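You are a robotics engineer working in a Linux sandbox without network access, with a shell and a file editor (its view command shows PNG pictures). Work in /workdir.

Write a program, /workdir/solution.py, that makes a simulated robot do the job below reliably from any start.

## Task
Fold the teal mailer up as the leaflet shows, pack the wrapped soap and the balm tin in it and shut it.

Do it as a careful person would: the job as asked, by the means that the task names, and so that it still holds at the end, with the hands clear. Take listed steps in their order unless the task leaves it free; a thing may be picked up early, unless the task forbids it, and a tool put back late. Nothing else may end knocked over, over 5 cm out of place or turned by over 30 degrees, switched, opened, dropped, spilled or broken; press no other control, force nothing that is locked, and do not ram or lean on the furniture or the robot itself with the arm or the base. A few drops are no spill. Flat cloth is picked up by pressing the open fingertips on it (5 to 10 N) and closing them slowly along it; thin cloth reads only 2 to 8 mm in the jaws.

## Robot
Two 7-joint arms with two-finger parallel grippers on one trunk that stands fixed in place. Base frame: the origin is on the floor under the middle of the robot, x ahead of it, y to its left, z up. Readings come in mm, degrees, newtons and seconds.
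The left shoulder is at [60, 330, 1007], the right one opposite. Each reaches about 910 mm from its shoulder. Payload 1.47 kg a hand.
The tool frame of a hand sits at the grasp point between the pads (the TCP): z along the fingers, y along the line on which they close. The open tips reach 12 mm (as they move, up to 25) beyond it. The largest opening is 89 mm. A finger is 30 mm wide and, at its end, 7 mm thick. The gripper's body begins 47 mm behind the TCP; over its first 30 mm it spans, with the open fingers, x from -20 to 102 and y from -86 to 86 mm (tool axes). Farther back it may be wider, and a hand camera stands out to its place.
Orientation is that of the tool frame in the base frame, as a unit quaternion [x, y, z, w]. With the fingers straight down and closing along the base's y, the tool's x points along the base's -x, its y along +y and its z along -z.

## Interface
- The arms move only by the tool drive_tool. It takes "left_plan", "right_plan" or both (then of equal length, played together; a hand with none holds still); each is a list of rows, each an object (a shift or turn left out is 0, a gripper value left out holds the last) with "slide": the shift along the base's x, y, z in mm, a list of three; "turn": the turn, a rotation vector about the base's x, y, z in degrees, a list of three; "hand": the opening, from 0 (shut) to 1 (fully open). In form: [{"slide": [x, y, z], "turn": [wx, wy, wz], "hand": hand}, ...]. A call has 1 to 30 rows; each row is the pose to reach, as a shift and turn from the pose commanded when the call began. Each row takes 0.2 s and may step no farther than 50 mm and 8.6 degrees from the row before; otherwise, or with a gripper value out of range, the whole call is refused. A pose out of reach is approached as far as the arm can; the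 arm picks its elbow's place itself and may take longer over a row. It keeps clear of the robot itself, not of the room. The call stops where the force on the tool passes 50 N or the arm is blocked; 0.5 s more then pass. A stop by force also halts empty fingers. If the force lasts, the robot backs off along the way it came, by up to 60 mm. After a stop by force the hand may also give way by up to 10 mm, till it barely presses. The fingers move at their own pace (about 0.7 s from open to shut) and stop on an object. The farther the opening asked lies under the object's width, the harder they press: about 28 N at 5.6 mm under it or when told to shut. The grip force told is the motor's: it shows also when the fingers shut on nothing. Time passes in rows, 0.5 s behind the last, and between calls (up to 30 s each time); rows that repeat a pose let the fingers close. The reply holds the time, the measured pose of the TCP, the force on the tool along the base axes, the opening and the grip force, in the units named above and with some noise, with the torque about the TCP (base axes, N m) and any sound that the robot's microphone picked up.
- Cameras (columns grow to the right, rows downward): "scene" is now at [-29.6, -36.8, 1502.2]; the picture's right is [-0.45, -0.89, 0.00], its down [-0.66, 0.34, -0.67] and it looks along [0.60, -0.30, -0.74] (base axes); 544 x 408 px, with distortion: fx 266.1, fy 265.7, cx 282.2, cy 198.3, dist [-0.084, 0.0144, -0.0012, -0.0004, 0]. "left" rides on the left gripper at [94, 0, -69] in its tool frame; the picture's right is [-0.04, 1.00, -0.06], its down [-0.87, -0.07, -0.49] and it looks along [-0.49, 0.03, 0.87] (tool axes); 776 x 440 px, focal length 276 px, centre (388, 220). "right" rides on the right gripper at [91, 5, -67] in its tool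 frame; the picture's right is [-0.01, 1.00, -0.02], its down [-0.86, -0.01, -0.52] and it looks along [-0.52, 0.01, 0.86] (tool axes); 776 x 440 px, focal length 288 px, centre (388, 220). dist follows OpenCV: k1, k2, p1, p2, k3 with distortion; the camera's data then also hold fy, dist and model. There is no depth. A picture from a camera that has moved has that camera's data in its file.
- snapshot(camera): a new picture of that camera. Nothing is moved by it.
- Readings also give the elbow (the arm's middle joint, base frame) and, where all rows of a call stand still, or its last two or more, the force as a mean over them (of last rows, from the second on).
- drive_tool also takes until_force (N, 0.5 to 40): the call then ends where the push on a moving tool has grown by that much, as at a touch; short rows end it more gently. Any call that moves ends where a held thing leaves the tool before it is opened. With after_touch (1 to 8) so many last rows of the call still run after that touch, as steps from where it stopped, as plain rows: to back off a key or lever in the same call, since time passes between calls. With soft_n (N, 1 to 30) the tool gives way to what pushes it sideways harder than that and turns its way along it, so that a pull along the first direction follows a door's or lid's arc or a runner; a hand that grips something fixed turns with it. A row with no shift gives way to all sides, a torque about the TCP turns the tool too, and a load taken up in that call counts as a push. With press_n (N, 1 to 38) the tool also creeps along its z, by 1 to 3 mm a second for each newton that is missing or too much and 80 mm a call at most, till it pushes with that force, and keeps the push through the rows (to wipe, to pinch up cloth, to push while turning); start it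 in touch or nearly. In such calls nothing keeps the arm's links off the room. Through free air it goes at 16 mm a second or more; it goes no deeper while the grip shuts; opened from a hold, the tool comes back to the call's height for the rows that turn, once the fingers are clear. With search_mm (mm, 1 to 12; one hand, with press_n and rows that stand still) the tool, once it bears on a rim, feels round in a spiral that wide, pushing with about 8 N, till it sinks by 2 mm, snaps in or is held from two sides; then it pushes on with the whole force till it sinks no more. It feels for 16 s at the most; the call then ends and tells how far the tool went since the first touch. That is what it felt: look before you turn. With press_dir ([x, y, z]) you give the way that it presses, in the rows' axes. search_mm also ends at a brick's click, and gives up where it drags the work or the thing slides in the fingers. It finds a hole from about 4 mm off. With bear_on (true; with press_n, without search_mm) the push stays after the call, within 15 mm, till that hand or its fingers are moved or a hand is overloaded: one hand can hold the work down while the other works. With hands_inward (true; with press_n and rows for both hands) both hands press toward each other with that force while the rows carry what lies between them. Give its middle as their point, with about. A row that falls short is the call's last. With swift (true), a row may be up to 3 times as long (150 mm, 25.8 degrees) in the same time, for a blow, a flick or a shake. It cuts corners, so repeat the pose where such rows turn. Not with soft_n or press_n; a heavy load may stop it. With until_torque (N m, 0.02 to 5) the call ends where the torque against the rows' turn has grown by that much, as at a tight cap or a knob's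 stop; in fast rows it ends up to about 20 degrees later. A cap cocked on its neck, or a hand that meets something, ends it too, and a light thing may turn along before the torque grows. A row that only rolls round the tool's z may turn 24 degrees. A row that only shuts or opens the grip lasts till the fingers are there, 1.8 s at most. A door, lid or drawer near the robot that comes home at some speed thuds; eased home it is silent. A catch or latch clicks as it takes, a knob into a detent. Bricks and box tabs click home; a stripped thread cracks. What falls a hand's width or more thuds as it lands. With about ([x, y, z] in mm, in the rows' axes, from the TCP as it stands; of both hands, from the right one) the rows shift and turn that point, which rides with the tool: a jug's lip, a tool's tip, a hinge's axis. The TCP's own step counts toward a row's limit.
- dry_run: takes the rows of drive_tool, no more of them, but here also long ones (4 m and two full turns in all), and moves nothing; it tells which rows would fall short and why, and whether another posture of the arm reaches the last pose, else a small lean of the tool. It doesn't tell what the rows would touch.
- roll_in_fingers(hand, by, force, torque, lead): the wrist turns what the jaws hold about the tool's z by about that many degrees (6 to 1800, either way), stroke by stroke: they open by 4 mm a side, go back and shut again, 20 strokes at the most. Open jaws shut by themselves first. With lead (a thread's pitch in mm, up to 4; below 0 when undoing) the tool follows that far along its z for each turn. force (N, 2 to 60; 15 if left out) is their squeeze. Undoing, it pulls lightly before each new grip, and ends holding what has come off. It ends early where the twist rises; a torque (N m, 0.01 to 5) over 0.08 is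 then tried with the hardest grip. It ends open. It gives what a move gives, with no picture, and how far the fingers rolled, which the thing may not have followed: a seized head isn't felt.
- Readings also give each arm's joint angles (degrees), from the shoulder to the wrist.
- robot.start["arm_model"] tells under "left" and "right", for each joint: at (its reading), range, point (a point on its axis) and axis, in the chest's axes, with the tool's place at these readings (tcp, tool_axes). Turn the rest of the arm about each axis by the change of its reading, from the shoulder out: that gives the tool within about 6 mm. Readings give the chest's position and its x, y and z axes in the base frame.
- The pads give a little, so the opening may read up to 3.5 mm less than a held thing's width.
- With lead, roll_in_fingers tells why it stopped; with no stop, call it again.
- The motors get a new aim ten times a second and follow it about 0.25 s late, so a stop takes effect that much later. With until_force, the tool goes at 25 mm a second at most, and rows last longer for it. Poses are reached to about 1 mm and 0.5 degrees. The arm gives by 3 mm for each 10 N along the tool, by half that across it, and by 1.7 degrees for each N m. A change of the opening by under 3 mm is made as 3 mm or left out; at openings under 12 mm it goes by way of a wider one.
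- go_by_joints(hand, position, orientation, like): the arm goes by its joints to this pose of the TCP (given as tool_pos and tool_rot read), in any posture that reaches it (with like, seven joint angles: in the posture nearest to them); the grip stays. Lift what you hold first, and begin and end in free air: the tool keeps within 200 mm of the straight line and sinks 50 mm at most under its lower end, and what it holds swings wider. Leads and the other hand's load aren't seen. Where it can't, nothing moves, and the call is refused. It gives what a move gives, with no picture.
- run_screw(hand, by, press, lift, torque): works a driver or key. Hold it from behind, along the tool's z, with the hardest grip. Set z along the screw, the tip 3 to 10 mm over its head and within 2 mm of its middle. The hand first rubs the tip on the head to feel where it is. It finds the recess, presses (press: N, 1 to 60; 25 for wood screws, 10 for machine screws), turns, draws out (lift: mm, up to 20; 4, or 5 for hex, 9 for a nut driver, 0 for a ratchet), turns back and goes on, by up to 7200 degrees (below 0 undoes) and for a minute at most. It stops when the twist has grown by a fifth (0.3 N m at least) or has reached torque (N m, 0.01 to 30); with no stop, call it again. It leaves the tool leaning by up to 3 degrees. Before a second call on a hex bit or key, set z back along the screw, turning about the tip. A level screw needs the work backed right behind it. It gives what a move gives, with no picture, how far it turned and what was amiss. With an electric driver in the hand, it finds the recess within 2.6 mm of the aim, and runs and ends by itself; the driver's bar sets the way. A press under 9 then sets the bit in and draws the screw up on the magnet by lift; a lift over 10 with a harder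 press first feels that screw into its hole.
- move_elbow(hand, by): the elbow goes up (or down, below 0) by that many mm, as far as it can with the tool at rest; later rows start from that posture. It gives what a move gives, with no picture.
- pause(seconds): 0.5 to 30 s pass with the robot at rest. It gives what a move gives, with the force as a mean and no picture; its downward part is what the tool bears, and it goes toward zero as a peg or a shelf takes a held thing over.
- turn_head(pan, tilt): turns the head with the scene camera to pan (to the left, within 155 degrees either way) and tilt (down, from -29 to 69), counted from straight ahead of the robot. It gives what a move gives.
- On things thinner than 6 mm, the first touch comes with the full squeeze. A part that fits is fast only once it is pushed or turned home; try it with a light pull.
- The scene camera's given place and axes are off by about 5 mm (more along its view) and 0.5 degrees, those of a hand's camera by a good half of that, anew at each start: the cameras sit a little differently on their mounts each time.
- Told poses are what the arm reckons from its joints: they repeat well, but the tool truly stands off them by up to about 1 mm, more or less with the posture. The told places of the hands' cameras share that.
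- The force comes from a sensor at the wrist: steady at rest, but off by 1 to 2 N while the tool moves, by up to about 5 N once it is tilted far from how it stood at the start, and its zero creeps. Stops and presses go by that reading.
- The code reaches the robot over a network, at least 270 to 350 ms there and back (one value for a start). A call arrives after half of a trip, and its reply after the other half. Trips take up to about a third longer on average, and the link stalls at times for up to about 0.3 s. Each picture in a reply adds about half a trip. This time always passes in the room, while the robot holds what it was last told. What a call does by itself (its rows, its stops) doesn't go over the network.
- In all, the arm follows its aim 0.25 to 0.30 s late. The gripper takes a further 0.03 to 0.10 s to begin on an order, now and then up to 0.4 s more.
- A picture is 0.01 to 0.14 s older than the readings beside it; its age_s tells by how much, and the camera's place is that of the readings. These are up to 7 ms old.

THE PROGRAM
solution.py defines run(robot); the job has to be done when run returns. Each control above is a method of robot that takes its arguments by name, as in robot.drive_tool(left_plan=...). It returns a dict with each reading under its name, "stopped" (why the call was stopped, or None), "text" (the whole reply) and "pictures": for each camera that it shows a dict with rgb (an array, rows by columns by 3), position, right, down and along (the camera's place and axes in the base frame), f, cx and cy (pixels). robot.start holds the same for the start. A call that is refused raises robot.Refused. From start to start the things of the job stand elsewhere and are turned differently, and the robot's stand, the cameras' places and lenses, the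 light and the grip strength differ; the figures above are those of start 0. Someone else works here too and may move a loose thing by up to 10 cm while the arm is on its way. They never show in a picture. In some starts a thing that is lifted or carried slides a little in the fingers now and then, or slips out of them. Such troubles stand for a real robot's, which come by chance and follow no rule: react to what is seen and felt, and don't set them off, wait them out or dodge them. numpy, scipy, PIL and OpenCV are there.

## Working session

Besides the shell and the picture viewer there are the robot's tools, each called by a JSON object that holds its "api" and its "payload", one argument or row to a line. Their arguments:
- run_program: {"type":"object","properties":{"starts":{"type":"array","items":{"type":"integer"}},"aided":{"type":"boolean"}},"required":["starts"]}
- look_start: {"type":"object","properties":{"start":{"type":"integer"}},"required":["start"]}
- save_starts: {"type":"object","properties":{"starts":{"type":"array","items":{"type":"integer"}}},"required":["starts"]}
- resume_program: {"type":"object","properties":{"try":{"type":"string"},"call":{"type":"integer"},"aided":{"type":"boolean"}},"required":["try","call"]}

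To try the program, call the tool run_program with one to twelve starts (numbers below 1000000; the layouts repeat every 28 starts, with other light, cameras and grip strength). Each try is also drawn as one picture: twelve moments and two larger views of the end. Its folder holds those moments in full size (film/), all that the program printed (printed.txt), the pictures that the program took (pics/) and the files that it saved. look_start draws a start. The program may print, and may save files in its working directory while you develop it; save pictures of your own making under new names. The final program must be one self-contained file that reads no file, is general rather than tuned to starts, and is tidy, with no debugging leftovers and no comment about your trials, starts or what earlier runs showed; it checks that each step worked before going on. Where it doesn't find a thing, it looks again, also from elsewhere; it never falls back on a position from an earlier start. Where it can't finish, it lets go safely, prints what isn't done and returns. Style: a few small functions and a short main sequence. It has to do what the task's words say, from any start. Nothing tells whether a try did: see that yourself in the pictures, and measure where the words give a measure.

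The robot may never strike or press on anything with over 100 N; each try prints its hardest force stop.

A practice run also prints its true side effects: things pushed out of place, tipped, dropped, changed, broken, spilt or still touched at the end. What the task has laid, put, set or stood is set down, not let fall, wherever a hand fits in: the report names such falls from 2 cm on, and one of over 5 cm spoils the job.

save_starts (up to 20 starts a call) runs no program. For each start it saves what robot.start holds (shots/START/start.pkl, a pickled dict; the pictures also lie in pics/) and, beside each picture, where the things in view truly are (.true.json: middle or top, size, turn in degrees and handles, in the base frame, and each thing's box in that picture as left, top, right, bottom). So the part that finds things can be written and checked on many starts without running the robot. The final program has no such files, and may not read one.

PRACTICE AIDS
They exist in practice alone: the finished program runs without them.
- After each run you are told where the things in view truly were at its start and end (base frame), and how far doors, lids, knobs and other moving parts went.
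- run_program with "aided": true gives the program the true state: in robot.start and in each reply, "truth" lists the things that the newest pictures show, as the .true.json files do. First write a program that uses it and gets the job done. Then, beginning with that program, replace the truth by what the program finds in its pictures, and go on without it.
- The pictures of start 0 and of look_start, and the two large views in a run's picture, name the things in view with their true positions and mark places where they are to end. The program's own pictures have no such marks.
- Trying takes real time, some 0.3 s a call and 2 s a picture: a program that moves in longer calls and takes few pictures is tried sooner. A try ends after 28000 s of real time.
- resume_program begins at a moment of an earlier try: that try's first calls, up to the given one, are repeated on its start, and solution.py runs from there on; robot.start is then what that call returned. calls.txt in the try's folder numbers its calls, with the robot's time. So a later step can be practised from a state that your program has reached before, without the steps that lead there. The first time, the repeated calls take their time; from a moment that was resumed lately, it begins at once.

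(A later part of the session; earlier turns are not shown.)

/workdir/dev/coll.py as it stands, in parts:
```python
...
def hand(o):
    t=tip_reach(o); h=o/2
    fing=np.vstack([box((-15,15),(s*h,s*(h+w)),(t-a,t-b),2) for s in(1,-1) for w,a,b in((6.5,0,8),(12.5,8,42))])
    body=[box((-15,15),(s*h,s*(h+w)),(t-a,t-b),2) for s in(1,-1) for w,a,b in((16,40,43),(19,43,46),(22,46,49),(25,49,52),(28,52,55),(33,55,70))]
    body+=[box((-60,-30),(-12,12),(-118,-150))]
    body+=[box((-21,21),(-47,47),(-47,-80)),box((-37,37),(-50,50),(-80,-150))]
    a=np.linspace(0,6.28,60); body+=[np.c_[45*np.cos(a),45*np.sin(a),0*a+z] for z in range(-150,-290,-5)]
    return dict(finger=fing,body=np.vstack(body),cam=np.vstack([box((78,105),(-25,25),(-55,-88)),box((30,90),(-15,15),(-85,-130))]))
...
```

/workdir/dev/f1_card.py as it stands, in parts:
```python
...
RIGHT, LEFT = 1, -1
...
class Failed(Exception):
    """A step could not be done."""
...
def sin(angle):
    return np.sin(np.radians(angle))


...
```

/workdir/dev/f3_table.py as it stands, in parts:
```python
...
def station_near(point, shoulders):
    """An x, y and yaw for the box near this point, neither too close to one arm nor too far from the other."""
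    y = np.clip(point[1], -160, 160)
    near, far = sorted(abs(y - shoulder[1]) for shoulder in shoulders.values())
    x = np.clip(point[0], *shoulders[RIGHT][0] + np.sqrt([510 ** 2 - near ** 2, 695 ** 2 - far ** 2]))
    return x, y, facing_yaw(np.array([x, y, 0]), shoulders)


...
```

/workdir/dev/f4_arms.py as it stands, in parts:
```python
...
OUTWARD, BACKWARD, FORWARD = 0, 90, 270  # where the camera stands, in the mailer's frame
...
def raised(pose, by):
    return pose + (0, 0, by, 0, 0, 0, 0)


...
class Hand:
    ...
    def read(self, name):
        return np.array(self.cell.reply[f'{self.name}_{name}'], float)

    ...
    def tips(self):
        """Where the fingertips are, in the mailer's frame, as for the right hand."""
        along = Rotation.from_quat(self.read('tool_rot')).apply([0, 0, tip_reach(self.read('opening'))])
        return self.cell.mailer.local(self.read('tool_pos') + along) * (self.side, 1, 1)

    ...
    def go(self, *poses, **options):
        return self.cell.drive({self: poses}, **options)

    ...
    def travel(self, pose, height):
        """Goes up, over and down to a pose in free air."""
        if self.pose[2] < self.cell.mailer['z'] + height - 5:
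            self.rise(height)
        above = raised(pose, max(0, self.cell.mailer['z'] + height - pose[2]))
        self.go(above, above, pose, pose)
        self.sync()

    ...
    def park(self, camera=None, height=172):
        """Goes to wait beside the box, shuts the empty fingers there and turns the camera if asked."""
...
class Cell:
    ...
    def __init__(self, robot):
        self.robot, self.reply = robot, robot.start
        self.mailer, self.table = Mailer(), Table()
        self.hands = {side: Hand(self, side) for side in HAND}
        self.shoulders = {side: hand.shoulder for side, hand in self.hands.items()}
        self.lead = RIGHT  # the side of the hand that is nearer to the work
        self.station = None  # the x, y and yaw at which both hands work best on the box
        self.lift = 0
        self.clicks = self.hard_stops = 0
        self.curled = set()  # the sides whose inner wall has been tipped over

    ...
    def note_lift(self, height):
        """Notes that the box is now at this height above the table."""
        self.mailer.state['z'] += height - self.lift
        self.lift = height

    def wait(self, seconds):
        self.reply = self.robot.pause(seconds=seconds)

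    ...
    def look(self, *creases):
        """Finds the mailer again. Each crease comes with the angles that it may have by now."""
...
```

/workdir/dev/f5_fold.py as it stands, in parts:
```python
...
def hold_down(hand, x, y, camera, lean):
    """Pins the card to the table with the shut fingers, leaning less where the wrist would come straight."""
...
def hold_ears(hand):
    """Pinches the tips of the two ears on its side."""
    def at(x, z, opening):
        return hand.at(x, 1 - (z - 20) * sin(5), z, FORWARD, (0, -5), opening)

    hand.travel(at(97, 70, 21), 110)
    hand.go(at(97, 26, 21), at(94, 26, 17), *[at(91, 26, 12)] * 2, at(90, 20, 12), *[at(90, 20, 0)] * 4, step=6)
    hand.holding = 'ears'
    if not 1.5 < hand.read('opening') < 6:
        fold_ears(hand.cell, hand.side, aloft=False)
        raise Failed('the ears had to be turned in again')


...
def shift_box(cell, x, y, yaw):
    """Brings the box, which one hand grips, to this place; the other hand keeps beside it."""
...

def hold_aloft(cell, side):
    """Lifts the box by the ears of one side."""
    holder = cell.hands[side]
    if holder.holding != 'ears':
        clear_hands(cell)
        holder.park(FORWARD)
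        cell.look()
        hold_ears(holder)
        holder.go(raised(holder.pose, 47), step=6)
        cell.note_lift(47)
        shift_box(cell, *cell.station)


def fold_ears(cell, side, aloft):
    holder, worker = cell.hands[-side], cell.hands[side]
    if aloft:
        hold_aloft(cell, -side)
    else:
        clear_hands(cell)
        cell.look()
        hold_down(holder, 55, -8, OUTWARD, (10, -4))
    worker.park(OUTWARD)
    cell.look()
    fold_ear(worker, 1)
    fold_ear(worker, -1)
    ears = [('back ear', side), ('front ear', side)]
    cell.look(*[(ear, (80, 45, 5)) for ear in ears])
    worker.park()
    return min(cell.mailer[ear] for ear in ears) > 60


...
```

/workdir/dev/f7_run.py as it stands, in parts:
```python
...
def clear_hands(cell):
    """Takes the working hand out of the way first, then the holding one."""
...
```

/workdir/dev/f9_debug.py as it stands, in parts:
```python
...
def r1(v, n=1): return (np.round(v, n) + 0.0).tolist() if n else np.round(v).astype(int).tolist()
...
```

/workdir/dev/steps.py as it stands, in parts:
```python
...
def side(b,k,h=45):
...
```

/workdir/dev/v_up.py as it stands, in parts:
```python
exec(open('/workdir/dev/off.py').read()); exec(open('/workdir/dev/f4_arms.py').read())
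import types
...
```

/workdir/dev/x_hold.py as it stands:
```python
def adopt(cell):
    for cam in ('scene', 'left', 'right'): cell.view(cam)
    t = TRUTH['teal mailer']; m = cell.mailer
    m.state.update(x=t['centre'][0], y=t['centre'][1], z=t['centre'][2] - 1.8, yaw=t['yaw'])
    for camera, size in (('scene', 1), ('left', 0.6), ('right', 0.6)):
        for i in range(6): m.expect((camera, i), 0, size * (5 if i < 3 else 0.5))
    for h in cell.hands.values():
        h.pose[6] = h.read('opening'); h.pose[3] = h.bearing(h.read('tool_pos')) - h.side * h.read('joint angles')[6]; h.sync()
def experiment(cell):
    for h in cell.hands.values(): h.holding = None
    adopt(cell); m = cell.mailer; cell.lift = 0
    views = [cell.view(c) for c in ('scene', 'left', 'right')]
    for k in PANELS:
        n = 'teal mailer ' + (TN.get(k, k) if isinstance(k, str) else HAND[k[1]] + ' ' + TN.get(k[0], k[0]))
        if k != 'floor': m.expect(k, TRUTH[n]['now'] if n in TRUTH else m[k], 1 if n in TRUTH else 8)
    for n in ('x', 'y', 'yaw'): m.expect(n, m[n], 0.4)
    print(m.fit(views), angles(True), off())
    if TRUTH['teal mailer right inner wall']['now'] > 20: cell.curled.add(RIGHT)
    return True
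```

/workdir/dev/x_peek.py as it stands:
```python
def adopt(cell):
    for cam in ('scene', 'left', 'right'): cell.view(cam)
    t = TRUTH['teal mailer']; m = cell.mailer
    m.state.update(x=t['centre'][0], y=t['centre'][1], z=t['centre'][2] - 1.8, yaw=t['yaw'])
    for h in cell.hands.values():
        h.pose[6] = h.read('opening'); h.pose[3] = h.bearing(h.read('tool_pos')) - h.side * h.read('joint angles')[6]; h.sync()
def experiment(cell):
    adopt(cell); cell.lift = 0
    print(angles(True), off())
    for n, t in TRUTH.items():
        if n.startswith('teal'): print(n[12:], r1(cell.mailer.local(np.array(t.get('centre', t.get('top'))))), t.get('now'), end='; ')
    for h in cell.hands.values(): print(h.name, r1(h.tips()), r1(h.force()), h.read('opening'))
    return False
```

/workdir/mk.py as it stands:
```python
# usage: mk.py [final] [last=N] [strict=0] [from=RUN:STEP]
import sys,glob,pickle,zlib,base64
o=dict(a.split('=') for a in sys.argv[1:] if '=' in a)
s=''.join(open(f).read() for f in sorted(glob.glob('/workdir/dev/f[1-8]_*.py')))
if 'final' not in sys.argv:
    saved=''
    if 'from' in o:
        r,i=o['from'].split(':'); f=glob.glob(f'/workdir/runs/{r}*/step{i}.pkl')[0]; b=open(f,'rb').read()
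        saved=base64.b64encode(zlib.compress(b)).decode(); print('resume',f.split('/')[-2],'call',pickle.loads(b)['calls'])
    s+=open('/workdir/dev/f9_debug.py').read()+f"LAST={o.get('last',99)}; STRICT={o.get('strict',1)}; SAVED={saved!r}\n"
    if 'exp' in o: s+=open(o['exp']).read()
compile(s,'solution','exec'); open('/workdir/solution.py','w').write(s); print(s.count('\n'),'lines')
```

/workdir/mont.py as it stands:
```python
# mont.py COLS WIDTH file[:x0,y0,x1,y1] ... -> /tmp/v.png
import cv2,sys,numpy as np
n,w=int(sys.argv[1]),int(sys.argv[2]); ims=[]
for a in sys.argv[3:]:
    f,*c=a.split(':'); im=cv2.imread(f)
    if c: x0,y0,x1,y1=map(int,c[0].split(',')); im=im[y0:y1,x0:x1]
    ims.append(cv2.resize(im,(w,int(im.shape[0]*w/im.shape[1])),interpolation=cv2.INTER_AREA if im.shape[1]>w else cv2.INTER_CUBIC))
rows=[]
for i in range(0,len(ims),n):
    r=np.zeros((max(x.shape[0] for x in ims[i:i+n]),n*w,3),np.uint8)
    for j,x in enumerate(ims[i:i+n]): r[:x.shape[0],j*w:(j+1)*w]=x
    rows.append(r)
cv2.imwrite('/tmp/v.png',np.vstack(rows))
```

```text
truly, at the end (base frame, mm): teal mailer right wall top middle [494.0, -115.0, 808.0], turned to 87.7 degrees (shut 90.0, open 0.0); teal mailer left wall top middle [497.0, 66.0, 808.0], turned to 89.4 degrees (shut 90.0, open 0.0); teal mailer right outer wall middle [494.0, -118.0, 778.0], turned to 89.5 degrees (shut 90.0, open 0.0); teal mailer right lid wing middle [495.0, -107.0, 784.0], turned to 89.0 degrees (shut 90.0, open 0.0); teal mailer left outer wall middle [497.0, 69.0, 778.0], turned to 89.5 degrees (shut 90.0, open 0.0); teal mailer left lid wing middle [498.0, 58.0, 784.0], turned to 89.0 degrees (shut 90.0, open 0.0); teal mailer left inner wall middle [497.0, 62.0, 779.0], turned to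 89.9 degrees (shut 90.0, open 0.0); teal mailer lid middle [496.0, -24.0, 805.0], turned to 91.5 degrees (shut 90.0, open 0.0); teal mailer front wall middle [439.0, -23.0, 778.0], turned to 89.5 degrees (shut 90.0, open 0.0); scrap tin middle [351.0, 269.0, 762.0], turned -91.0 degrees; teal mailer back wall middle [552.0, -25.0, 778.0], turned to 90.9 degrees (shut 90.0, open 0.0); knurled top nut middle [380.0, 413.0, 884.0], turned -79.0 degrees; chrome handle middle [348.0, 406.0, 867.0], turned -79.0 degrees; chrome dome middle [380.0, 413.0, 841.0], turned -79.0 degrees; leaflet middle [853.0, -11.0, 880.0], turned -71.0 degrees
truly, parts that move: teal mailer back wall turns from 90 (shut) to 0 (open) degrees: -0 at the start, -0 to 92.4 on the way, 90.9 at the end; teal mailer left back ear turns from 90 (shut) to 0 (open) degrees: 0 at the start, -5.3 to 132.8 on the way, 89.5 at the end; teal mailer left lid wing turns from 90 (shut) to 0 (open) degrees: 0 at the start, 0 to 130.8 on the way, 89 at the end; teal mailer lid turns from 90 (shut) to 0 (open) degrees: -0 at the start, -6.1 to 91.5 on the way, 91.5 at the end; teal mailer left outer wall turns from 90 (shut) to 0 (open) degrees: -0 at the start, -0.3 to 94.2 on the way, 89.5 at the end; teal mailer left wall top turns from 90 (shut) to 0 (open) degrees: 0 at the start, -0.3 to 99.1 on the way, 89.4 at the end; teal mailer right front ear turns from 90 (shut) to 0 (open) degrees: -0 at the start, -5.4 to 132.1 on the way, 89.5 at the end; teal mailer left inner wall turns from 90 (shut) to 0 (open) degrees: 0 at the start, 0 to 108.7 on the way, 89.9 at the end
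The mailer is folded, packed and shut.

start 162: the program ran to its end; ended at 1118 s after 505 calls; force stops 0; side effects: none; picture: runs/107_start162/film.png
truly, at the start (base frame, mm): teal mailer middle [427.0, -111.0, 751.0], turned -50.0 degrees; wrapped soap middle [523.0, -420.0, 759.0], turned 179.0 degrees; teal mailer inside top [430.0, -108.0, 752.0], turned -50.0 degrees; balm tin middle [398.0, -471.0, 758.0], turned -79.0 degrees; teal mailer left outer wall middle [347.0, -17.0, 751.0], turned to -0.0 degrees (shut 90.0, open 0.0); teal mailer left wall top middle [326.0, 8.0, 751.0], turned to 0.0 degrees (shut 90.0, open 0.0); teal mailer left back ear middle [417.0, 32.0, 751.0], turned to 0.0 degrees (shut 90.0, open 0.0); teal mailer right front ear middle [437.0, -253.0, 751.0], turned to -0.0 degrees (shut 90.0, open 0.0); teal mailer left front ear middle [288.0, -78.0, 751.0], turned to -0.0 degrees (shut 90.0, open 0.0); teal mailer back wall middle [493.0, -55.0, 751.0], turned to -0.0 degrees (shut 90.0, open 0.0); teal mailer left inner wall middle [305.0, 33.0, 751.0], turned to 0.0 degrees (shut 90.0, open 0.0); teal mailer front wall middle [362.0, -166.0, 751.0], turned to 0.0 degrees (shut 90.0, open 0.0); teal mailer left lid wing middle [491.0, 79.0, 751.0], turned to 0.0 degrees (shut 90.0, open 0.0); teal mailer lid middle [557.0, 0.0, 751.0], turned to -0.0 degrees (shut 90.0, open 0.0); teal mailer right outer wall middle [507.0, -204.0, 751.0], turned to -0.0 degrees (shut 90.0, open 0.0); teal mailer right back ear middle [566.0, -143.0, 751.0], turned to 0.0 degrees (shut 90.0, open 0.0)
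truly, at the end (base frame, mm): teal mailer right wall top middle [511.0, -165.0, 810.0], turned to 88.6 degrees (shut 90.0, open 0.0); teal mailer left wall top middle [533.0, 14.0, 810.0], turned to 91.8 degrees (shut 90.0, open 0.0); teal mailer right outer wall middle [511.0, -168.0, 781.0], turned to 89.5 degrees (shut 90.0, open 0.0); teal mailer right lid wing middle [513.0, -157.0, 786.0], turned to 89.0 degrees (shut 90.0, open 0.0); teal mailer right inner wall middle [512.0, -161.0, 781.0], turned to 90.7 degrees (shut 90.0, open 0.0); teal mailer left outer wall middle [533.0, 17.0, 781.0], turned to 89.5 degrees (shut 90.0, open 0.0); teal mailer left lid wing middle [533.0, 6.0, 786.0], turned to 89.0 degrees (shut 90.0, open 0.0); teal mailer left inner wall middle [533.0, 10.0, 781.0], turned to 87.5 degrees (shut 90.0, open 0.0); teal mailer lid middle [523.0, -76.0, 807.0], turned to 91.5 degrees (shut 90.0, open 0.0); teal mailer front wall middle [466.0, -69.0, 780.0], turned to 89.5 degrees (shut 90.0, open 0.0); teal mailer back wall middle [578.0, -82.0, 780.0], turned to 90.9 degrees (shut 90.0, open 0.0); scrap tin middle [358.0, 203.0, 764.0], turned -81.0 degrees; knurled top nut middle [372.0, 342.0, 886.0], turned -86.0 degrees; chrome handle middle [339.0, 340.0, 869.0], turned -86.0 degrees; chrome dome middle [372.0, 342.0, 843.0], turned -86.0 degrees; leaflet middle [808.0, -70.0, 882.0], turned -87.0 degrees
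truly, parts that move: teal mailer left outer wall turns from 90 (shut) to 0 (open) degrees: -0 at the start, -0 to 94.4 on the way, 89.5 at the end; teal mailer left wall top turns from 90 (shut) to 0 (open) degrees: 0 at the start, -0.3 to 99.4 on the way, 91.8 at the end; teal mailer left back ear turns from 90 (shut) to 0 (open) degrees: 0 at the start, -5.2 to 135 on the way, 89.5 at the end; teal mailer right front ear turns from 90 (shut) to 0 (open) degrees: -0 at the start, -6.2 to 132.1 on the way, 89.5 at the end; teal mailer left front ear turns from 90 (shut) to 0 (open) degrees: -0 at the start, -6.2 to 136.9 on the way, 89.5 at the end; teal mailer back wall turns from 90 (shut) to 0 (open) degrees: -0 at the start, -0 to 91.3 on the way, 90.9 at the end; teal mailer left inner wall turns from 90 (shut) to 0 (open) degrees: 0 at the start, 0 to 108.5 on the way, 87.5 at the end; teal mailer front wall turns from 90 (shut) to 0 (open) degrees: 0 at the start, 0 to 137.8 on the way, 89.5 at the end
pack: the right hand has no grip on the wrapped soap
The mailer is folded, packed and shut.
```

```bash
cd /workdir && sed -n '230,361p' runs/107_start137/calls.txt | awk '{printf "%s:%.0f:%s ", $1,$2,substr($4,1,2)}'; echo; ls runs/107_start137/pics/*.png | awk -F/ '{printf "%s ", $4}' | sed 's/.png//g' | cut -c700-; sed -n 175,245p solution.py
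```

```text
230:558:dr 231:560:dr 232:562:dr 233:564:dr 234:565:dr 235:567:dr 236:568:go 237:569:sn 238:569:sn 239:570:sn 240:573:dr 241:578:dr 242:580:dr 243:582:dr 244:584:go 245:584:sn 246:584:sn 247:585:sn 248:589:dr 249:591:dr 250:598:dr 251:604:dr 252:611:pa 253:614:dr 254:615:dr 255:616:sn 256:616:sn 257:617:sn 258:620:dr 259:624:dr 260:626:dr 261:628:dr 262:630:dr 263:632:dr 264:634:dr 265:635:go 266:635:sn 267:636:sn 268:637:sn 269:640:dr 270:645:dr 271:647:dr 272:648:dr 273:651:dr 274:652:dr 275:654:dr 276:656:dr 277:658:dr 278:659:go 279:659:sn 280:660:sn 281:660:sn 282:664:dr 283:668:dr 284:671:dr 285:673:dr 286:674:go 287:674:sn 288:675:sn 289:676:sn 290:680:dr 291:684:dr 292:686:dr 293:688:dr 294:690:dr 295:692:dr 296:694:dr 297:696:dr 298:697:dr 299:698:go 300:699:sn 301:699:sn 302:700:sn 303:703:dr 304:708:dr 305:711:dr 306:713:dr 307:715:dr 308:716:go 309:717:sn 310:717:sn 311:718:sn 312:723:dr 313:727:dr 314:729:dr 315:730:dr 316:733:dr 317:735:dr 318:736:dr 319:738:dr 320:740:dr 321:741:go 322:741:sn 323:742:sn 324:742:sn 325:746:dr 326:751:dr 327:753:dr 328:756:dr 329:758:dr 330:759:go 331:759:sn 332:760:sn 333:760:sn 334:765:dr 335:769:dr 336:772:dr 337:773:dr 338:776:dr 339:778:dr 340:779:dr 341:781:dr 342:783:dr 343:784:go 344:784:sn 345:785:sn 346:785:sn 347:789:dr 348:794:dr 349:797:dr 350:800:dr 351:802:dr 352:804:go 353:804:sn 354:805:sn 355:805:sn 356:810:dr 357:814:dr 358:816:dr 359:818:dr 360:820:dr 361:822:dr 
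24_right 325_left 336_scene 337_right 338_left 345_scene 346_right 347_left 358_scene 359_right 360_left 367_scene 368_right 369_left 380_scene 381_right 382_left 389_scene 390_right 391_left 
        return rotation, error[:3] - rotation @ self.picture['position']

    def panels(self, state):
        """The frames of the panels as the camera has them."""
        rotation, shift = self.frame(state)
        turns, shifts = panel_frames(state)
        return rotation @ turns, shifts @ rotation.T + shift

    def sample(self, image, points):
        """What an image of this view holds at a table of points given in the camera's frame."""
        depth = np.maximum(points[..., 2], 1e-3)
        x, y = np.clip(points[..., 0] / depth, -3, 3), np.clip(points[..., 1] / depth, -3, 3)
        k1, k2, p1, p2, k3 = self.picture.get('dist', [0] * 5)
        r2 = np.minimum(x * x + y * y, 2.5)
        gain = 1 + r2 * (k1 + r2 * (k2 + r2 * k3))
        column = (x * gain + 2 * p1 * x * y + p2 * (r2 + 2 * x * x)) * self.picture['f']
        row = (y * gain + 2 * p2 * x * y + p1 * (r2 + 2 * y * y)) * self.picture.get('fy', self.picture['f'])
        return cv2.remap(image, np.float32(column + self.picture['cx'] - 0.5),
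                         np.float32(row + self.picture['cy'] - 0.5), cv2.INTER_LINEAR)

    def at(self, image, state, points):
        """The same for points given in the room's frame."""
        rotation, shift = self.frame(state)
        return self.sample(image, points @ rotation.T + shift)

    def votes(self):
        """A fan of rays over the picture, with +1 for each that shows card and -1 for table."""
        rays = grid(np.arange(-1.4, 1.4, 0.012), np.arange(-0.8, 0.8, 0.012), 1)
        teal, wood, _ = cv2.split(self.sample(self.layers, rays))
        return rays[teal + wood > 0.5], (teal - wood)[teal + wood > 0.5]


def near_faces(frames):
    """The camera's place in each panel's frame, and the height of the face that it sees."""
    eyes = -np.einsum('nji,nj->ni', *frames)
    return eyes, THICK * (eyes[:, 2] > THICK / 2)


def hits_card(frames, rays):
    """Which of these rays from the camera meet the card."""
    hit = np.zeros(len(rays), bool)
    for number, (rotation, eye, face) in enumerate(zip(frames[0], *near_faces(frames))):
        ways = rays @ rotation
        reach = (face - eye[2]) / (ways[:, 2] + 1e-9)
        hit |= (reach > 0) & (panel_at(eye + reach[:, None] * ways) == number)
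    return hit


def silhouette(view, frames):
    """The rim points that the camera sees against the table, with a step of one pixel outwards."""
    numbers, flat, outward = RIM
    flat = flat + np.outer(near_faces(frames)[1][numbers], (0, 0, 1))
    points = placed(frames, numbers, flat)
    out = placed(frames, numbers, flat + outward) - points
    across = unit(np.cross(points, np.cross(out, frames[0][numbers][:, :, 2])))
    steps = across * (np.sign((across * out).sum(1)) * points[:, 2] / view.picture['f'])[:, None]
    keep = points[:, 2] > 25
    for beyond in (1, 4):
        keep &= ~hits_card(frames, points + beyond * unit(steps))
    return numbers[keep], flat[keep], points[keep], steps[keep]


def match_rim(view, state, reach):
    """Pairs points of the expected silhouette with the teal-to-wood edge found within reach (mm)."""
    numbers, flat, points, steps = silhouette(view, view.panels(state))
    if not len(points):
        return numbers, flat, points, steps
    strides = steps * np.maximum(1, reach / 10 / np.linalg.norm(steps, axis=1))[:, None]
    offsets = np.arange(-13, 14)
    teal, wood, tealness = cv2.split(view.sample(view.layers, points[:, None] + offsets[:, None] * strides[:, None]))
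    fall = tealness[:, :-2] - tealness[:, 2:]
```

View /workdir/runs/107_start137/film.png

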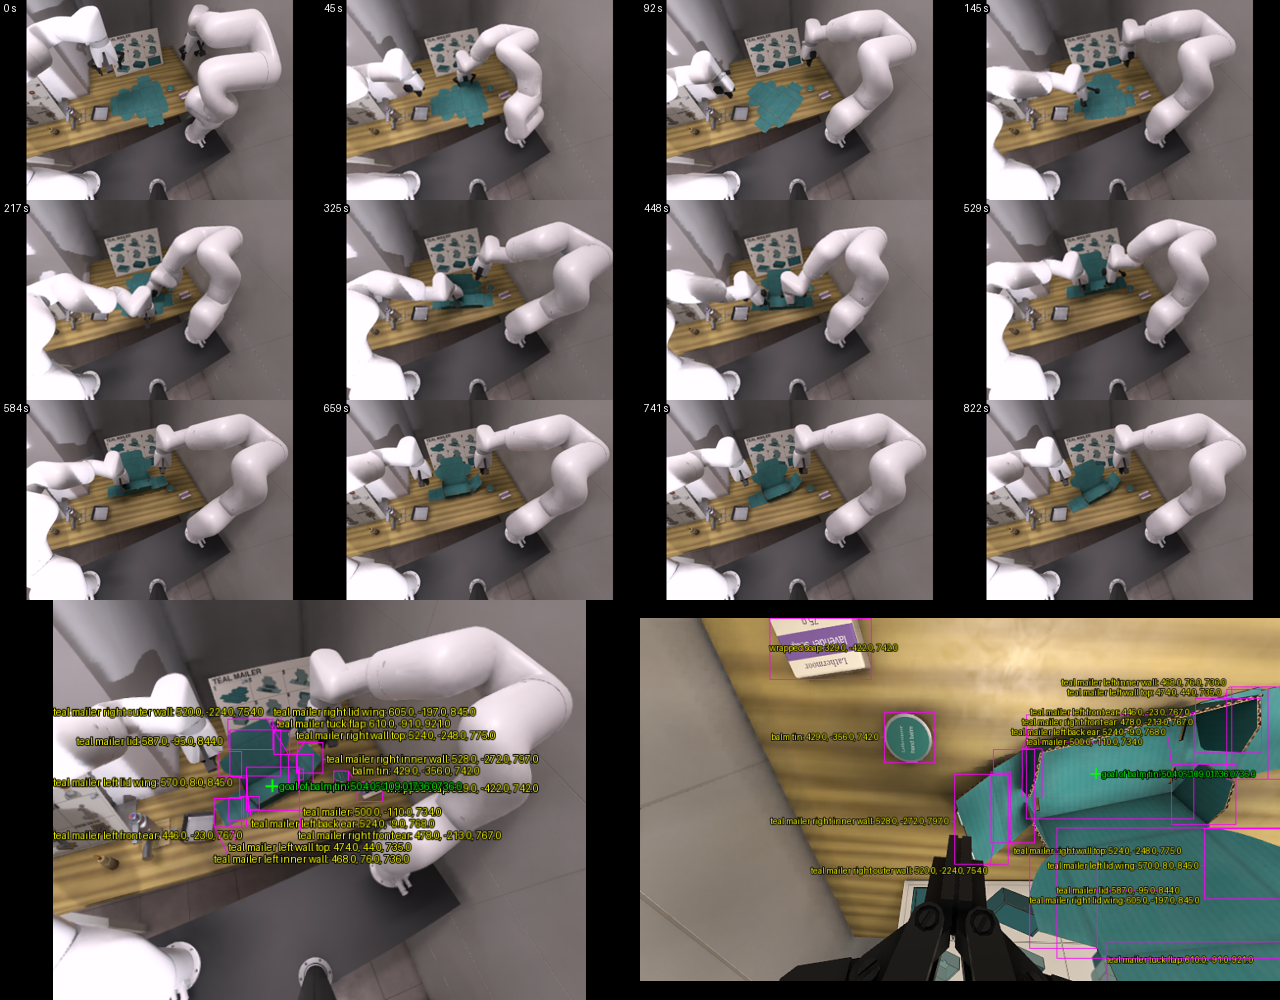

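```bash
cd /workdir && P=runs/107_start137/pics; ls $P/*scene.png | awk -F/ '{printf "%s ", $4}' | sed 's/_scene.png//g'; S=($(ls $P/*scene.png | awk -F/ '{print $4+0}' | tail -9)); a=${S[0]}; b=${S[1]}; c=${S[2]}; d=${S[4]}; python3 mont.py 3 520 $(for n in $a $b $c $d; do echo $P/${n}_scene.png:120,70,400,250 $P/$((n+1))_right.png $P/$((n+2))_left.png; done)
```

```text
000 006 017 035 053 071 088 104 117 141 153 170 183 192 197 209 222 231 240 254 260 272 280 291 302 315 323 336 345 358 367 380 389 
```

View /tmp/v.png

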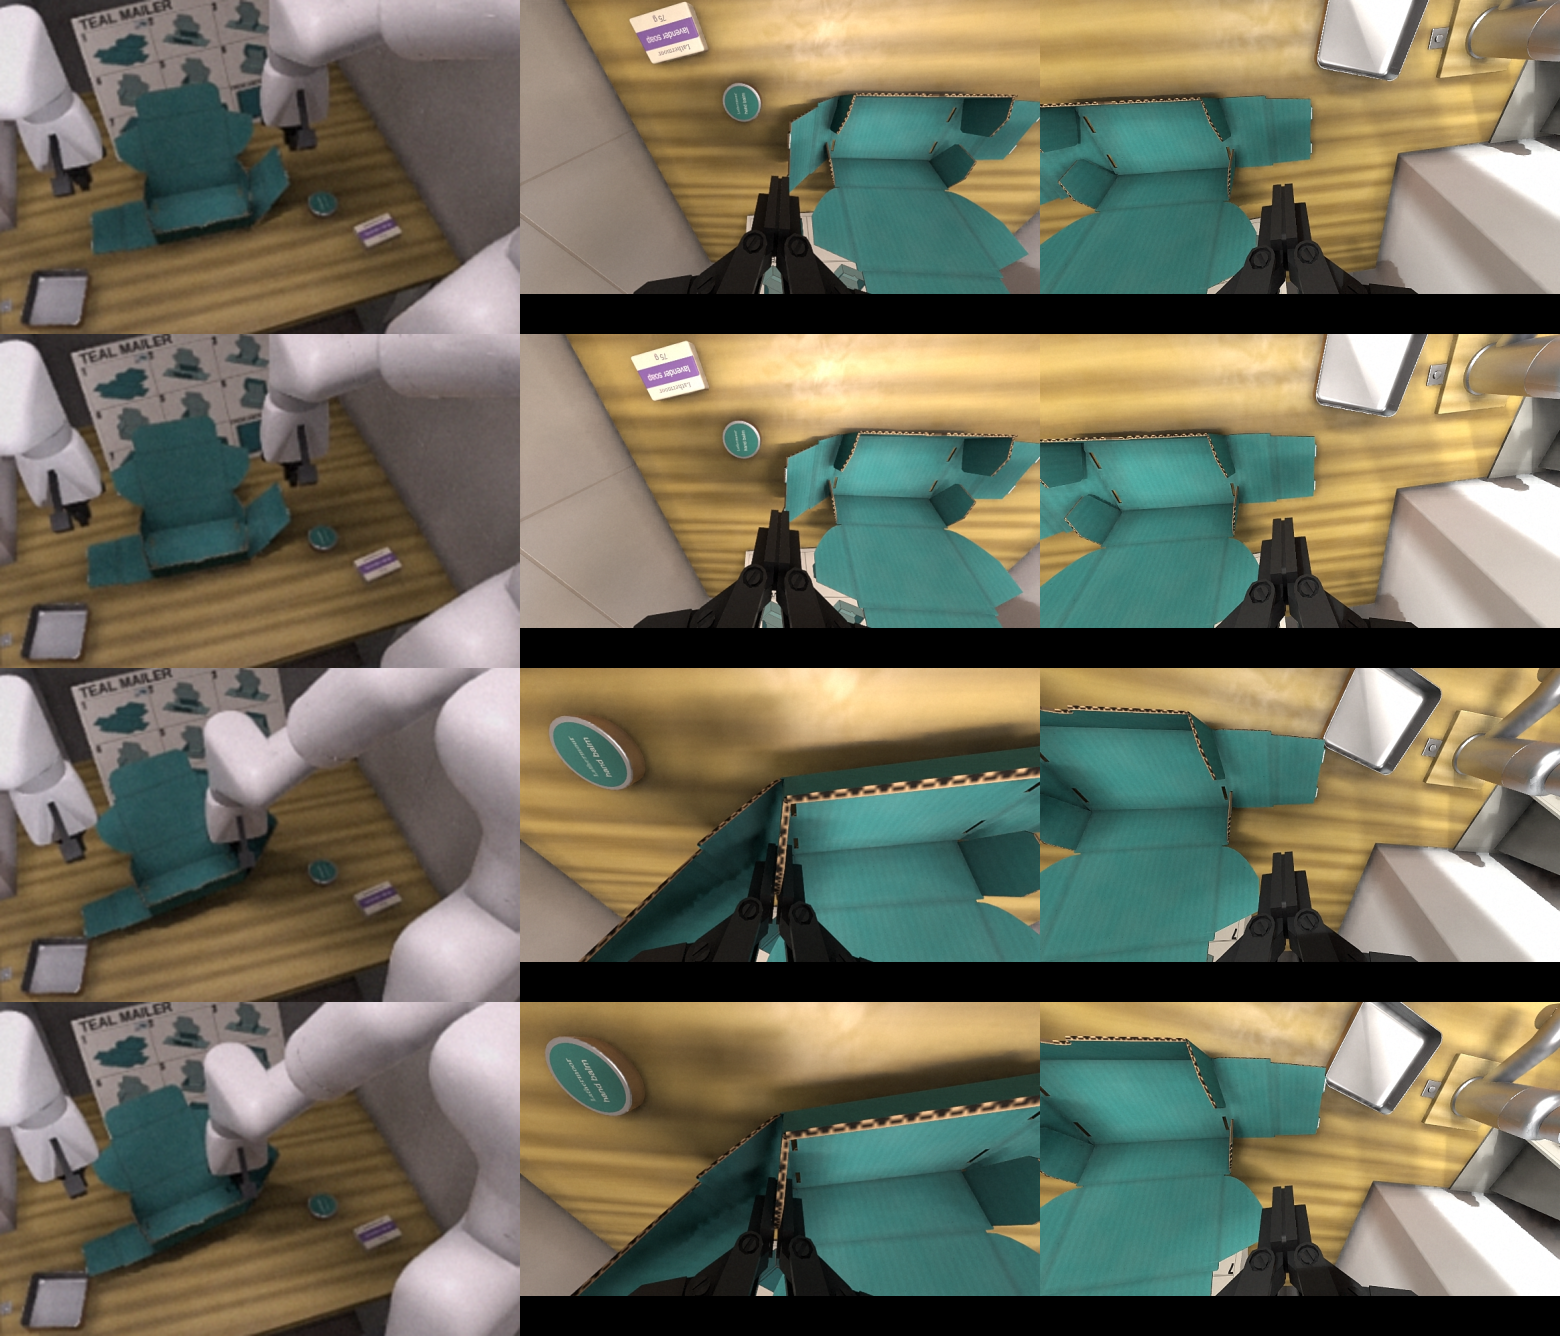

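```bash
cd /workdir && sed -n '/== 9 /,/== 10 /p' runs/101_start123/log.txt | sed 's/ q\[[^]]*\]//' | grep -v "park/\|travel/rise" | cut -c1-170; python3 mk.py last=10 from=101_start123:9 exp=dev/x_peek.py
```

```text
== 9 raise the left outer wall call 182
#184 464s withdraw/let_go:1038 l[90.0,2.6,-25.5] F[0.4,0.9,1.7] o3  D[0,1,-46] -0
#185 466s let_go/grip:707 l[90.1,2.4,20.9] F[0.5,0.6,0.4] o22 lbe=79 lfe=80 D[0,0,1] -0
  look190 [470.1,-29.4,746.4,-93.0] lfe:73/80 lbe:84/77 c0.18 |  D[-1,0,1] -0
#194 480s hold_ears/travel:723 r[97.5,-3.3,69.4] F[-0.1,-0.2,0.2] o21  D[-1,0,1] -0
#195 485s hold_aloft/hold_ears:974 r[89.6,0.4,21.5] F[-1.5,0.2,2.8] o3 rbe=87 rfe=87 row=46 D[-3,0,1] -0
#196 487s raise_side/hold_aloft:1175 r[89.4,0.8,67.7] F[-0.3,-0.1,-0.3] o3 bw=74 D[-2,0,47] -0
  look198 [469.3,-27.2,793.4,-92.5] rfe:78/89 lfe:73/80 c0.21 |  D[0,1,-1] -1
#202 495s raise_side/travel:723 l[243.0,-8.0,-17.4] F[0.1,0.8,-0.1] o0 H[0,0,0]  D[1,1,-1] -1
#203 498s checked/raise_side:1209 l[227.8,-8.2,-16.4] F[2.8,0.6,0.0] o0 H[2,0,0] rbe=91 rfe=91 D[3,1,-1] -1
#204 505s checked/raise_side:1210 l[167.2,-8.0,85.7] F[1.8,0.7,0.8] o0 H[2,0,-1] liw=11 low=49 lwt=12 D[4,1,-2] -1 t1
#205 510s checked/raise_side:1210 l[75.8,-8.5,96.7] F[2.3,0.6,0.8] o0 H[2,0,-1] lbe=105 lfe=107 low=94 lwt=15 D[3,1,-1] -1
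#206 517s checked/raise_side:1211 H[2,0,-1] H[2,1,1]  D[3,1,-1] -1
#207 520s checked/raise_side:1212 l[219.9,-8.5,95.5] F[0.4,0.5,0.0] o0 H[0,0,0] liw=1 low=52 lwt=4 D[2,1,-1] -1
  look208 [469.8,-28.5,793.5,-92.9] rfe:78/90 lfe:73/80 lwt:13/4 c0.21 |  D[0,0,-1] -0
== 10 lock the right inner wall call 211
resume 101_start123 call 182
1797 lines
```

{"api": "resume_program", "payload": {
  "try": "107_start137",
  "call": 286,
  "aided": true
}}

```text
start 137: the program ran to its end; ended at 677 s after 4 calls; force stops 0; side effects: gift box right front ear is still touched; picture: runs/108_start137/film.png
truly, at the start (base frame, mm): teal mailer middle [426.0, -178.0, 734.0], turned -9.0 degrees; wrapped soap middle [329.0, -422.0, 742.0], turned -90.0 degrees; teal mailer inside top [427.0, -174.0, 736.0], turned -9.0 degrees; balm tin middle [429.0, -355.0, 742.0], turned 171.0 degrees; teal mailer lid middle [454.0, -9.0, 734.0], turned to -0.0 degrees (shut 90.0, open 0.0); teal mailer tuck flap middle [468.0, 70.0, 734.0], turned to -0.0 degrees (shut 90.0, open 0.0); teal mailer back wall middle [441.0, -93.0, 734.0], turned to -0.0 degrees (shut 90.0, open 0.0); teal mailer right lid wing middle [557.0, -26.0, 734.0], turned to 0.0 degrees (shut 90.0, open 0.0); teal mailer front wall middle [412.0, -262.0, 734.0], turned to 0.0 degrees (shut 90.0, open 0.0); teal mailer right front ear middle [526.0, -280.0, 734.0], turned to -0.0 degrees (shut 90.0, open 0.0); teal mailer left lid wing middle [352.0, 8.0, 734.0], turned to 0.0 degrees (shut 90.0, open 0.0); teal mailer right back ear middle [554.0, -113.0, 734.0], turned to 0.0 degrees (shut 90.0, open 0.0); teal mailer left back ear middle [327.0, -75.0, 734.0], turned to 0.0 degrees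 (shut 90.0, open 0.0); scrap tin middle [444.0, 173.0, 747.0], turned -113.0 degrees; teal mailer left front ear middle [299.0, -242.0, 734.0], turned to -0.0 degrees (shut 90.0, open 0.0); knurled top nut middle [487.0, 332.0, 870.0], turned -97.0 degrees
truly, at the end (base frame, mm): teal mailer middle [510.0, -111.0, 759.0], turned -91.0 degrees; wrapped soap middle [329.0, -422.0, 742.0], turned -90.0 degrees; teal mailer inside top [514.0, -111.0, 759.0], turned -91.0 degrees; balm tin middle [429.0, -356.0, 742.0], turned 171.0 degrees; teal mailer right front ear middle [470.0, -202.0, 815.0], turned to 78.6 degrees (shut 90.0, open 0.0); teal mailer right wall top middle [520.0, -245.0, 809.0], turned to 1.1 degrees (shut 90.0, open 0.0); teal mailer right outer wall middle [514.0, -224.0, 786.0], turned to 45.8 degrees (shut 90.0, open 0.0); teal mailer right inner wall middle [527.0, -266.0, 833.0], turned to 1.2 degrees (shut 90.0, open 0.0); teal mailer right back ear middle [559.0, -208.0, 784.0], turned to 71.3 degrees (shut 90.0, open 0.0); teal mailer front wall middle [448.0, -107.0, 804.0], turned to 56.5 degrees (shut 90.0, open 0.0); teal mailer right lid wing middle [628.0, -212.0, 842.0], turned to 1.3 degrees (shut 90.0, open 0.0); teal mailer back wall middle [581.0, -112.0, 767.0], turned to 72.1 degrees (shut 90.0, open 0.0); teal mailer left lid wing middle [632.0, -5.0, 830.0], turned to 0.0 degrees (shut 90.0, open 0.0); teal mailer left front ear middle [473.0, -13.0, 805.0], turned to 78.9 degrees (shut 90.0, open 0.0); teal mailer lid middle [629.0, -109.0, 835.0], turned to -0.1 degrees (shut 90.0, open 0.0); teal mailer left back ear middle [562.0, -15.0, 774.0], turned to 77.2 degrees (shut 90.0, open 0.0)
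truly, parts that move: teal mailer lid turns from 90 (shut) to 0 (open) degrees: -0 at the start, -0.1 to 13.3 on the way, -0.1 at the end; teal mailer tuck flap turns from 90 (shut) to 0 (open) degrees: -0 at the start, -0 to -0 on the way, -0 at the end; teal mailer back wall turns from 90 (shut) to 0 (open) degrees: -0 at the start, -0 to 92.3 on the way, 72.1 at the end; teal mailer right lid wing turns from 90 (shut) to 0 (open) degrees: 0 at the start, -1.6 to 13.2 on the way, 1.3 at the end; teal mailer front wall turns from 90 (shut) to 0 (open) degrees: 0 at the start, 0 to 137.6 on the way, 56.5 at the end; teal mailer right front ear turns from 90 (shut) to 0 (open) degrees: -0 at the start, -5.9 to 134.5 on the way, 78.6 at the end; teal mailer left lid wing turns from 90 (shut) to 0 (open) degrees: 0 at the start, 0 to 0 on the way, 0 at the end; teal mailer right back ear turns from 90 (shut) to 0 (open) degrees: 0 at the start, -5.7 to 125.9 on the way, 71.3 at the end
bw=72 fw=56 lbe=77 lfe=79 rbe=71 rfe=79 row=46 D[0, 0, 0] 0 t18
 [0.0, 0.0, 1.8] None; inside [-0.1, 4.0, 1.8] None; right front ear [91.7, -38.4, 57.8] 78.6; right wall top [133.8, 12.3, 51.8] 1.1; right outer wall [112.9, 6.0, 28.8] 45.8; right inner wall [154.7, 19.7, 75.8] 1.2; right back ear [96.1, 50.7, 26.8] 71.3; front wall [-2.9, -62.1, 46.8] 56.5; right lid wing [98.9, 119.7, 84.8] 1.3; back wall [-0.2, 71.0, 9.8] 72.1; left lid wing [-108.1, 120.1, 72.8] 0.0; left front ear [-97.3, -38.7, 47.8] 78.9; lid [-4.1, 118.9, 77.8] -0.1; left back ear [-96.9, 50.3, 16.8] 77.2; right [99.4, -1.1, 42.3] [-1.0, 0.0, 0.0] 2.8
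left [166.8, 18.8, 147.5] [-0.2, 0.2, 0.3] 0.0
```

```bash
cd /workdir && grep -h -B1 -A2 "hold_ears/travel" runs/0[7-9]*/log.txt runs/1*/log.txt | grep "hold_ears" | sed 's/ q\[[^]]*\]//; s/^#[0-9]* [0-9]*s //; s/ F\[[^]]*\]//' | grep "travel.* r\[" | awk '{print $(NF-1)}' | sort | uniq -c | sort -rn | awk '{printf "%s×%s ", $1, $2}'; echo; grep -l "had to be turned" runs/*/printed.txt
python3 - <<'E'
p='/workdir/dev/f5_fold.py'; s=open(p).read()
s=s.replace('''    if not 1.5 < hand.read('opening') < 6:
        fold_ears(hand.cell, hand.side, aloft=False)
        raise Failed('the ears had to be turned in again')
''','''    if not 1.5 < hand.read('opening') < 6:
        raise Failed('the ears are not between the fingers')
''')
old=s[s.index("def hold_aloft"):s.index("def fold_ears")]
new='''def refold_ears(hand):
    """Draws both ears past square once more, from above, so that their tips stand close together again."""
    def at(x, y, z):
        return hand.at(x, y - (z - 40) * sin(5), z, FORWARD, (8, -5), 30)

    hold_down(hand.cell.hands[-hand.side], 55, -8, OUTWARD, (10, -4))
    for y in (20, -18):
        hand.travel(at(98, y, 85), 85)
        hand.go(*[at(98, y, 42)] * 2, at(75, y, 36), at(51, y, 36), step=5)
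        hand.cell.wait(5)
        hand.go(*[at(90, y, 42)] * 2, at(90, y, 85), step=10)
    clear_hands(hand.cell)
    hand.cell.look()


def hold_aloft(cell, side):
    """Lifts the box by the ears of one side."""
    holder = cell.hands[side]
    if holder.holding != 'ears':
        clear_hands(cell)
        holder.park(FORWARD)
        cell.look()
        if side in cell.pinched:
            refold_ears(holder)
        cell.pinched.add(side)
        hold_ears(holder)
        holder.go(raised(holder.pose, 47), step=6)
        cell.note_lift(47)
        shift_box(cell, *cell.station)


'''
s=s.replace(old,new); open(p,'w').write(s)
p='/workdir/dev/f4_arms.py'; s=open(p).read()
s=s.replace("        self.curled = set()","        self.pinched = set()  # the sides whose ears have been gripped\n        self.curled = set()"); open(p,'w').write(s)
E
cd /workdir; grep -c "pinched" dev/f4_arms.py dev/f5_fold.py; grep -n "ears are not between\|had to be" dev/f*.py
sed "/right inner wall/d" dev/x_hold.py > dev/x_ears.py; cat >> dev/x_ears.py <<'E'
_adopted = experiment
def experiment(cell):
    _adopted(cell); print('tips', r1(cell.hands[RIGHT].tips()))
    cell.station = station_near(cell.mailer.origin, cell.shoulders); print(r1(cell.station))
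    cell.table.big = cKDTree([[3000, 3000]]); cell.table.room = lambda p: np.full(len(p), 99.)
    cell.pinched = {LEFT, RIGHT}
    return True
E
python3 mk.py last=12 from=101_start123:9 exp=dev/x_ears.py
```

```text
12×D[0,-1,0] 8×D[0,0,0] 7×D[-1,0,0] 6×D[0,0,-1] 4×D[0,0,1] 4×D[0,-1,1] 3×D[-1,0,1] 3×D[-1,-1,0] 2×D[1,-1,-1] 2×D[0,-2,0] 2×D[0,-1,-1] 1×D[1,0,0] 1×D[0,1,1] 1×D[0,1,-1] 1×D[-1,1,1] 1×D[-1,0,-1] 1×D[-1,-3,1] 1×D[-1,-2,1] 1×D[-1,-1,-1] 
dev/f4_arms.py:1
dev/f5_fold.py:2
dev/f5_fold.py:119:        raise Failed('the ears are not between the fingers')
dev/final_089.py:954:        raise Failed('the ears had to be turned in again')
dev/final_099.py:978:        raise Failed('the ears had to be turned in again')
dev/final_107.py:978:        raise Failed('the ears had to be turned in again')
resume 101_start123 call 182
1827 lines
```

{"api": "resume_program", "payload": {
  "try": "107_start137",
  "call": 282,
  "aided": true
}}

```text
start 137: the program crashed; ended at 668 s after 7 calls; force stops 0; side effects: none; picture: runs/109_start137/film.png
truly, at the start (base frame, mm): teal mailer middle [426.0, -178.0, 734.0], turned -9.0 degrees; wrapped soap middle [329.0, -422.0, 742.0], turned -90.0 degrees; teal mailer inside top [427.0, -174.0, 736.0], turned -9.0 degrees; balm tin middle [429.0, -355.0, 742.0], turned 171.0 degrees; teal mailer lid middle [454.0, -9.0, 734.0], turned to -0.0 degrees (shut 90.0, open 0.0); teal mailer tuck flap middle [468.0, 70.0, 734.0], turned to -0.0 degrees (shut 90.0, open 0.0); teal mailer back wall middle [441.0, -93.0, 734.0], turned to -0.0 degrees (shut 90.0, open 0.0); teal mailer right lid wing middle [557.0, -26.0, 734.0], turned to 0.0 degrees (shut 90.0, open 0.0); teal mailer front wall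 middle [412.0, -262.0, 734.0], turned to 0.0 degrees (shut 90.0, open 0.0); teal mailer right front ear middle [526.0, -280.0, 734.0], turned to -0.0 degrees (shut 90.0, open 0.0); teal mailer left lid wing middle [352.0, 8.0, 734.0], turned to 0.0 degrees (shut 90.0, open 0.0); teal mailer right back ear middle [554.0, -113.0, 734.0], turned to 0.0 degrees (shut 90.0, open 0.0); teal mailer left back ear middle [327.0, -75.0, 734.0], turned to 0.0 degrees (shut 90.0, open 0.0); scrap tin middle [444.0, 173.0, 747.0], turned -113.0 degrees; teal mailer left front ear middle [299.0, -242.0, 734.0], turned to -0.0 degrees (shut 90.0, open 0.0); knurled top nut middle [487.0, 332.0, 870.0], turned -97.0 degrees
truly, at the end (base frame, mm): teal mailer middle [526.0, -123.0, 734.0], turned -102.0 degrees; wrapped soap middle [329.0, -422.0, 742.0], turned -90.0 degrees; teal mailer inside top [529.0, -124.0, 736.0], turned -102.0 degrees; balm tin middle [429.0, -356.0, 742.0], turned 171.0 degrees; teal mailer right wall top middle [498.0, -257.0, 779.0], turned to 1.1 degrees (shut 90.0, open 0.0); teal mailer right inner wall middle [493.0, -278.0, 803.0], turned to 1.2 degrees (shut 90.0, open 0.0); teal mailer right front ear middle [466.0, -208.0, 768.0], turned to 77.9 degrees (shut 90.0, open 0.0); teal mailer right outer wall middle [502.0, -235.0, 756.0], turned to 45.8 degrees (shut 90.0, open 0.0); teal mailer right back ear middle [549.0, -228.0, 769.0], turned to 72.6 degrees (shut 90.0, open 0.0); teal mailer right lid wing middle [599.0, -244.0, 842.0], turned to 1.3 degrees (shut 90.0, open 0.0); teal mailer front wall middle [462.0, -110.0, 763.0], turned to 73.5 degrees (shut 90.0, open 0.0); teal mailer back wall middle [591.0, -137.0, 762.0], turned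 to 69.6 degrees (shut 90.0, open 0.0); teal mailer lid middle [620.0, -143.0, 841.0], turned to -0.0 degrees (shut 90.0, open 0.0); teal mailer left lid wing middle [641.0, -41.0, 842.0], turned to 0.0 degrees (shut 90.0, open 0.0); teal mailer left front ear middle [505.0, -22.0, 768.0], turned to 78.9 degrees (shut 90.0, open 0.0); teal mailer tuck flap middle [647.0, -148.0, 917.0], turned to -0.0 degrees (shut 90.0, open 0.0)
truly, parts that move: teal mailer lid turns from 90 (shut) to 0 (open) degrees: -0 at the start, -0 to 13.3 on the way, -0 at the end; teal mailer tuck flap turns from 90 (shut) to 0 (open) degrees: -0 at the start, -0 to -0 on the way, -0 at the end; teal mailer back wall turns from 90 (shut) to 0 (open) degrees: -0 at the start, -0 to 92.3 on the way, 69.6 at the end; teal mailer right lid wing turns from 90 (shut) to 0 (open) degrees: 0 at the start, -1.6 to 13.2 on the way, 1.3 at the end; teal mailer front wall turns from 90 (shut) to 0 (open) degrees: 0 at the start, 0 to 137.6 on the way, 73.5 at the end; teal mailer right front ear turns from 90 (shut) to 0 (open) degrees: -0 at the start, -5.9 to 134.5 on the way, 77.9 at the end; teal mailer left lid wing turns from 90 (shut) to 0 (open) degrees: 0 at the start, 0 to 0 on the way, 0 at the end; teal mailer right back ear turns from 90 (shut) to 0 (open) degrees: 0 at the start, -5.7 to 125.9 on the way, 72.6 at the end
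True bw=70 fw=74 lfe=79 rbe=73 rfe=78 row=46 D[0, 0, 0] -0
tips [96.9, -5.0, 70.1]
[525.9, -122.9, -100.1]
Traceback (most recent call last):
  File "solution.py", line 1785, in run
    pickle.dump(dict(index=i, calls=CALLS[0], start={k: spy.start[k] for k in ('arm_model', 'chest position')}, mailer=(cell.mailer.state, cell.mailer.spread), lift=cell.lift, lead=cell.lead, station=cell.station,
    ~~~~~~~~~~~^^^^^^^^^^^^^^^^^^^^^^^^^^^^^^^^^^^^^^^^^^^^^^^^^^^^^^^^^^^^^^^^^^^^^^^^^^^^^^^^^^^^^^^^^^^^^^^^^^^^^^^^^^^^^^^^^^^^^^^^^^^^^^^^^^^^^^^^^^^^^^^^^^^^^^^^^^^^^^^^^^^^^^^^^^^^^^^^^^^^^^^^^^^^^^^^^^^^^^
AttributeError: Can't get local object 'experiment.<locals>.<lambda>'
```

```bash
cd /workdir; python3 - <<'E'
p='dev/x_ears.py'; s=open(p).read()
s=s.replace("cell.table.room = lambda p: np.full(len(p), 99.)","Table.room = lambda self, p: np.full(len(p), 99.)"); open(p,'w').write(s)
E
python3 mk.py last=12 from=101_start123:9 exp=dev/x_ears.py
```

```text
resume 101_start123 call 182
1827 lines
```

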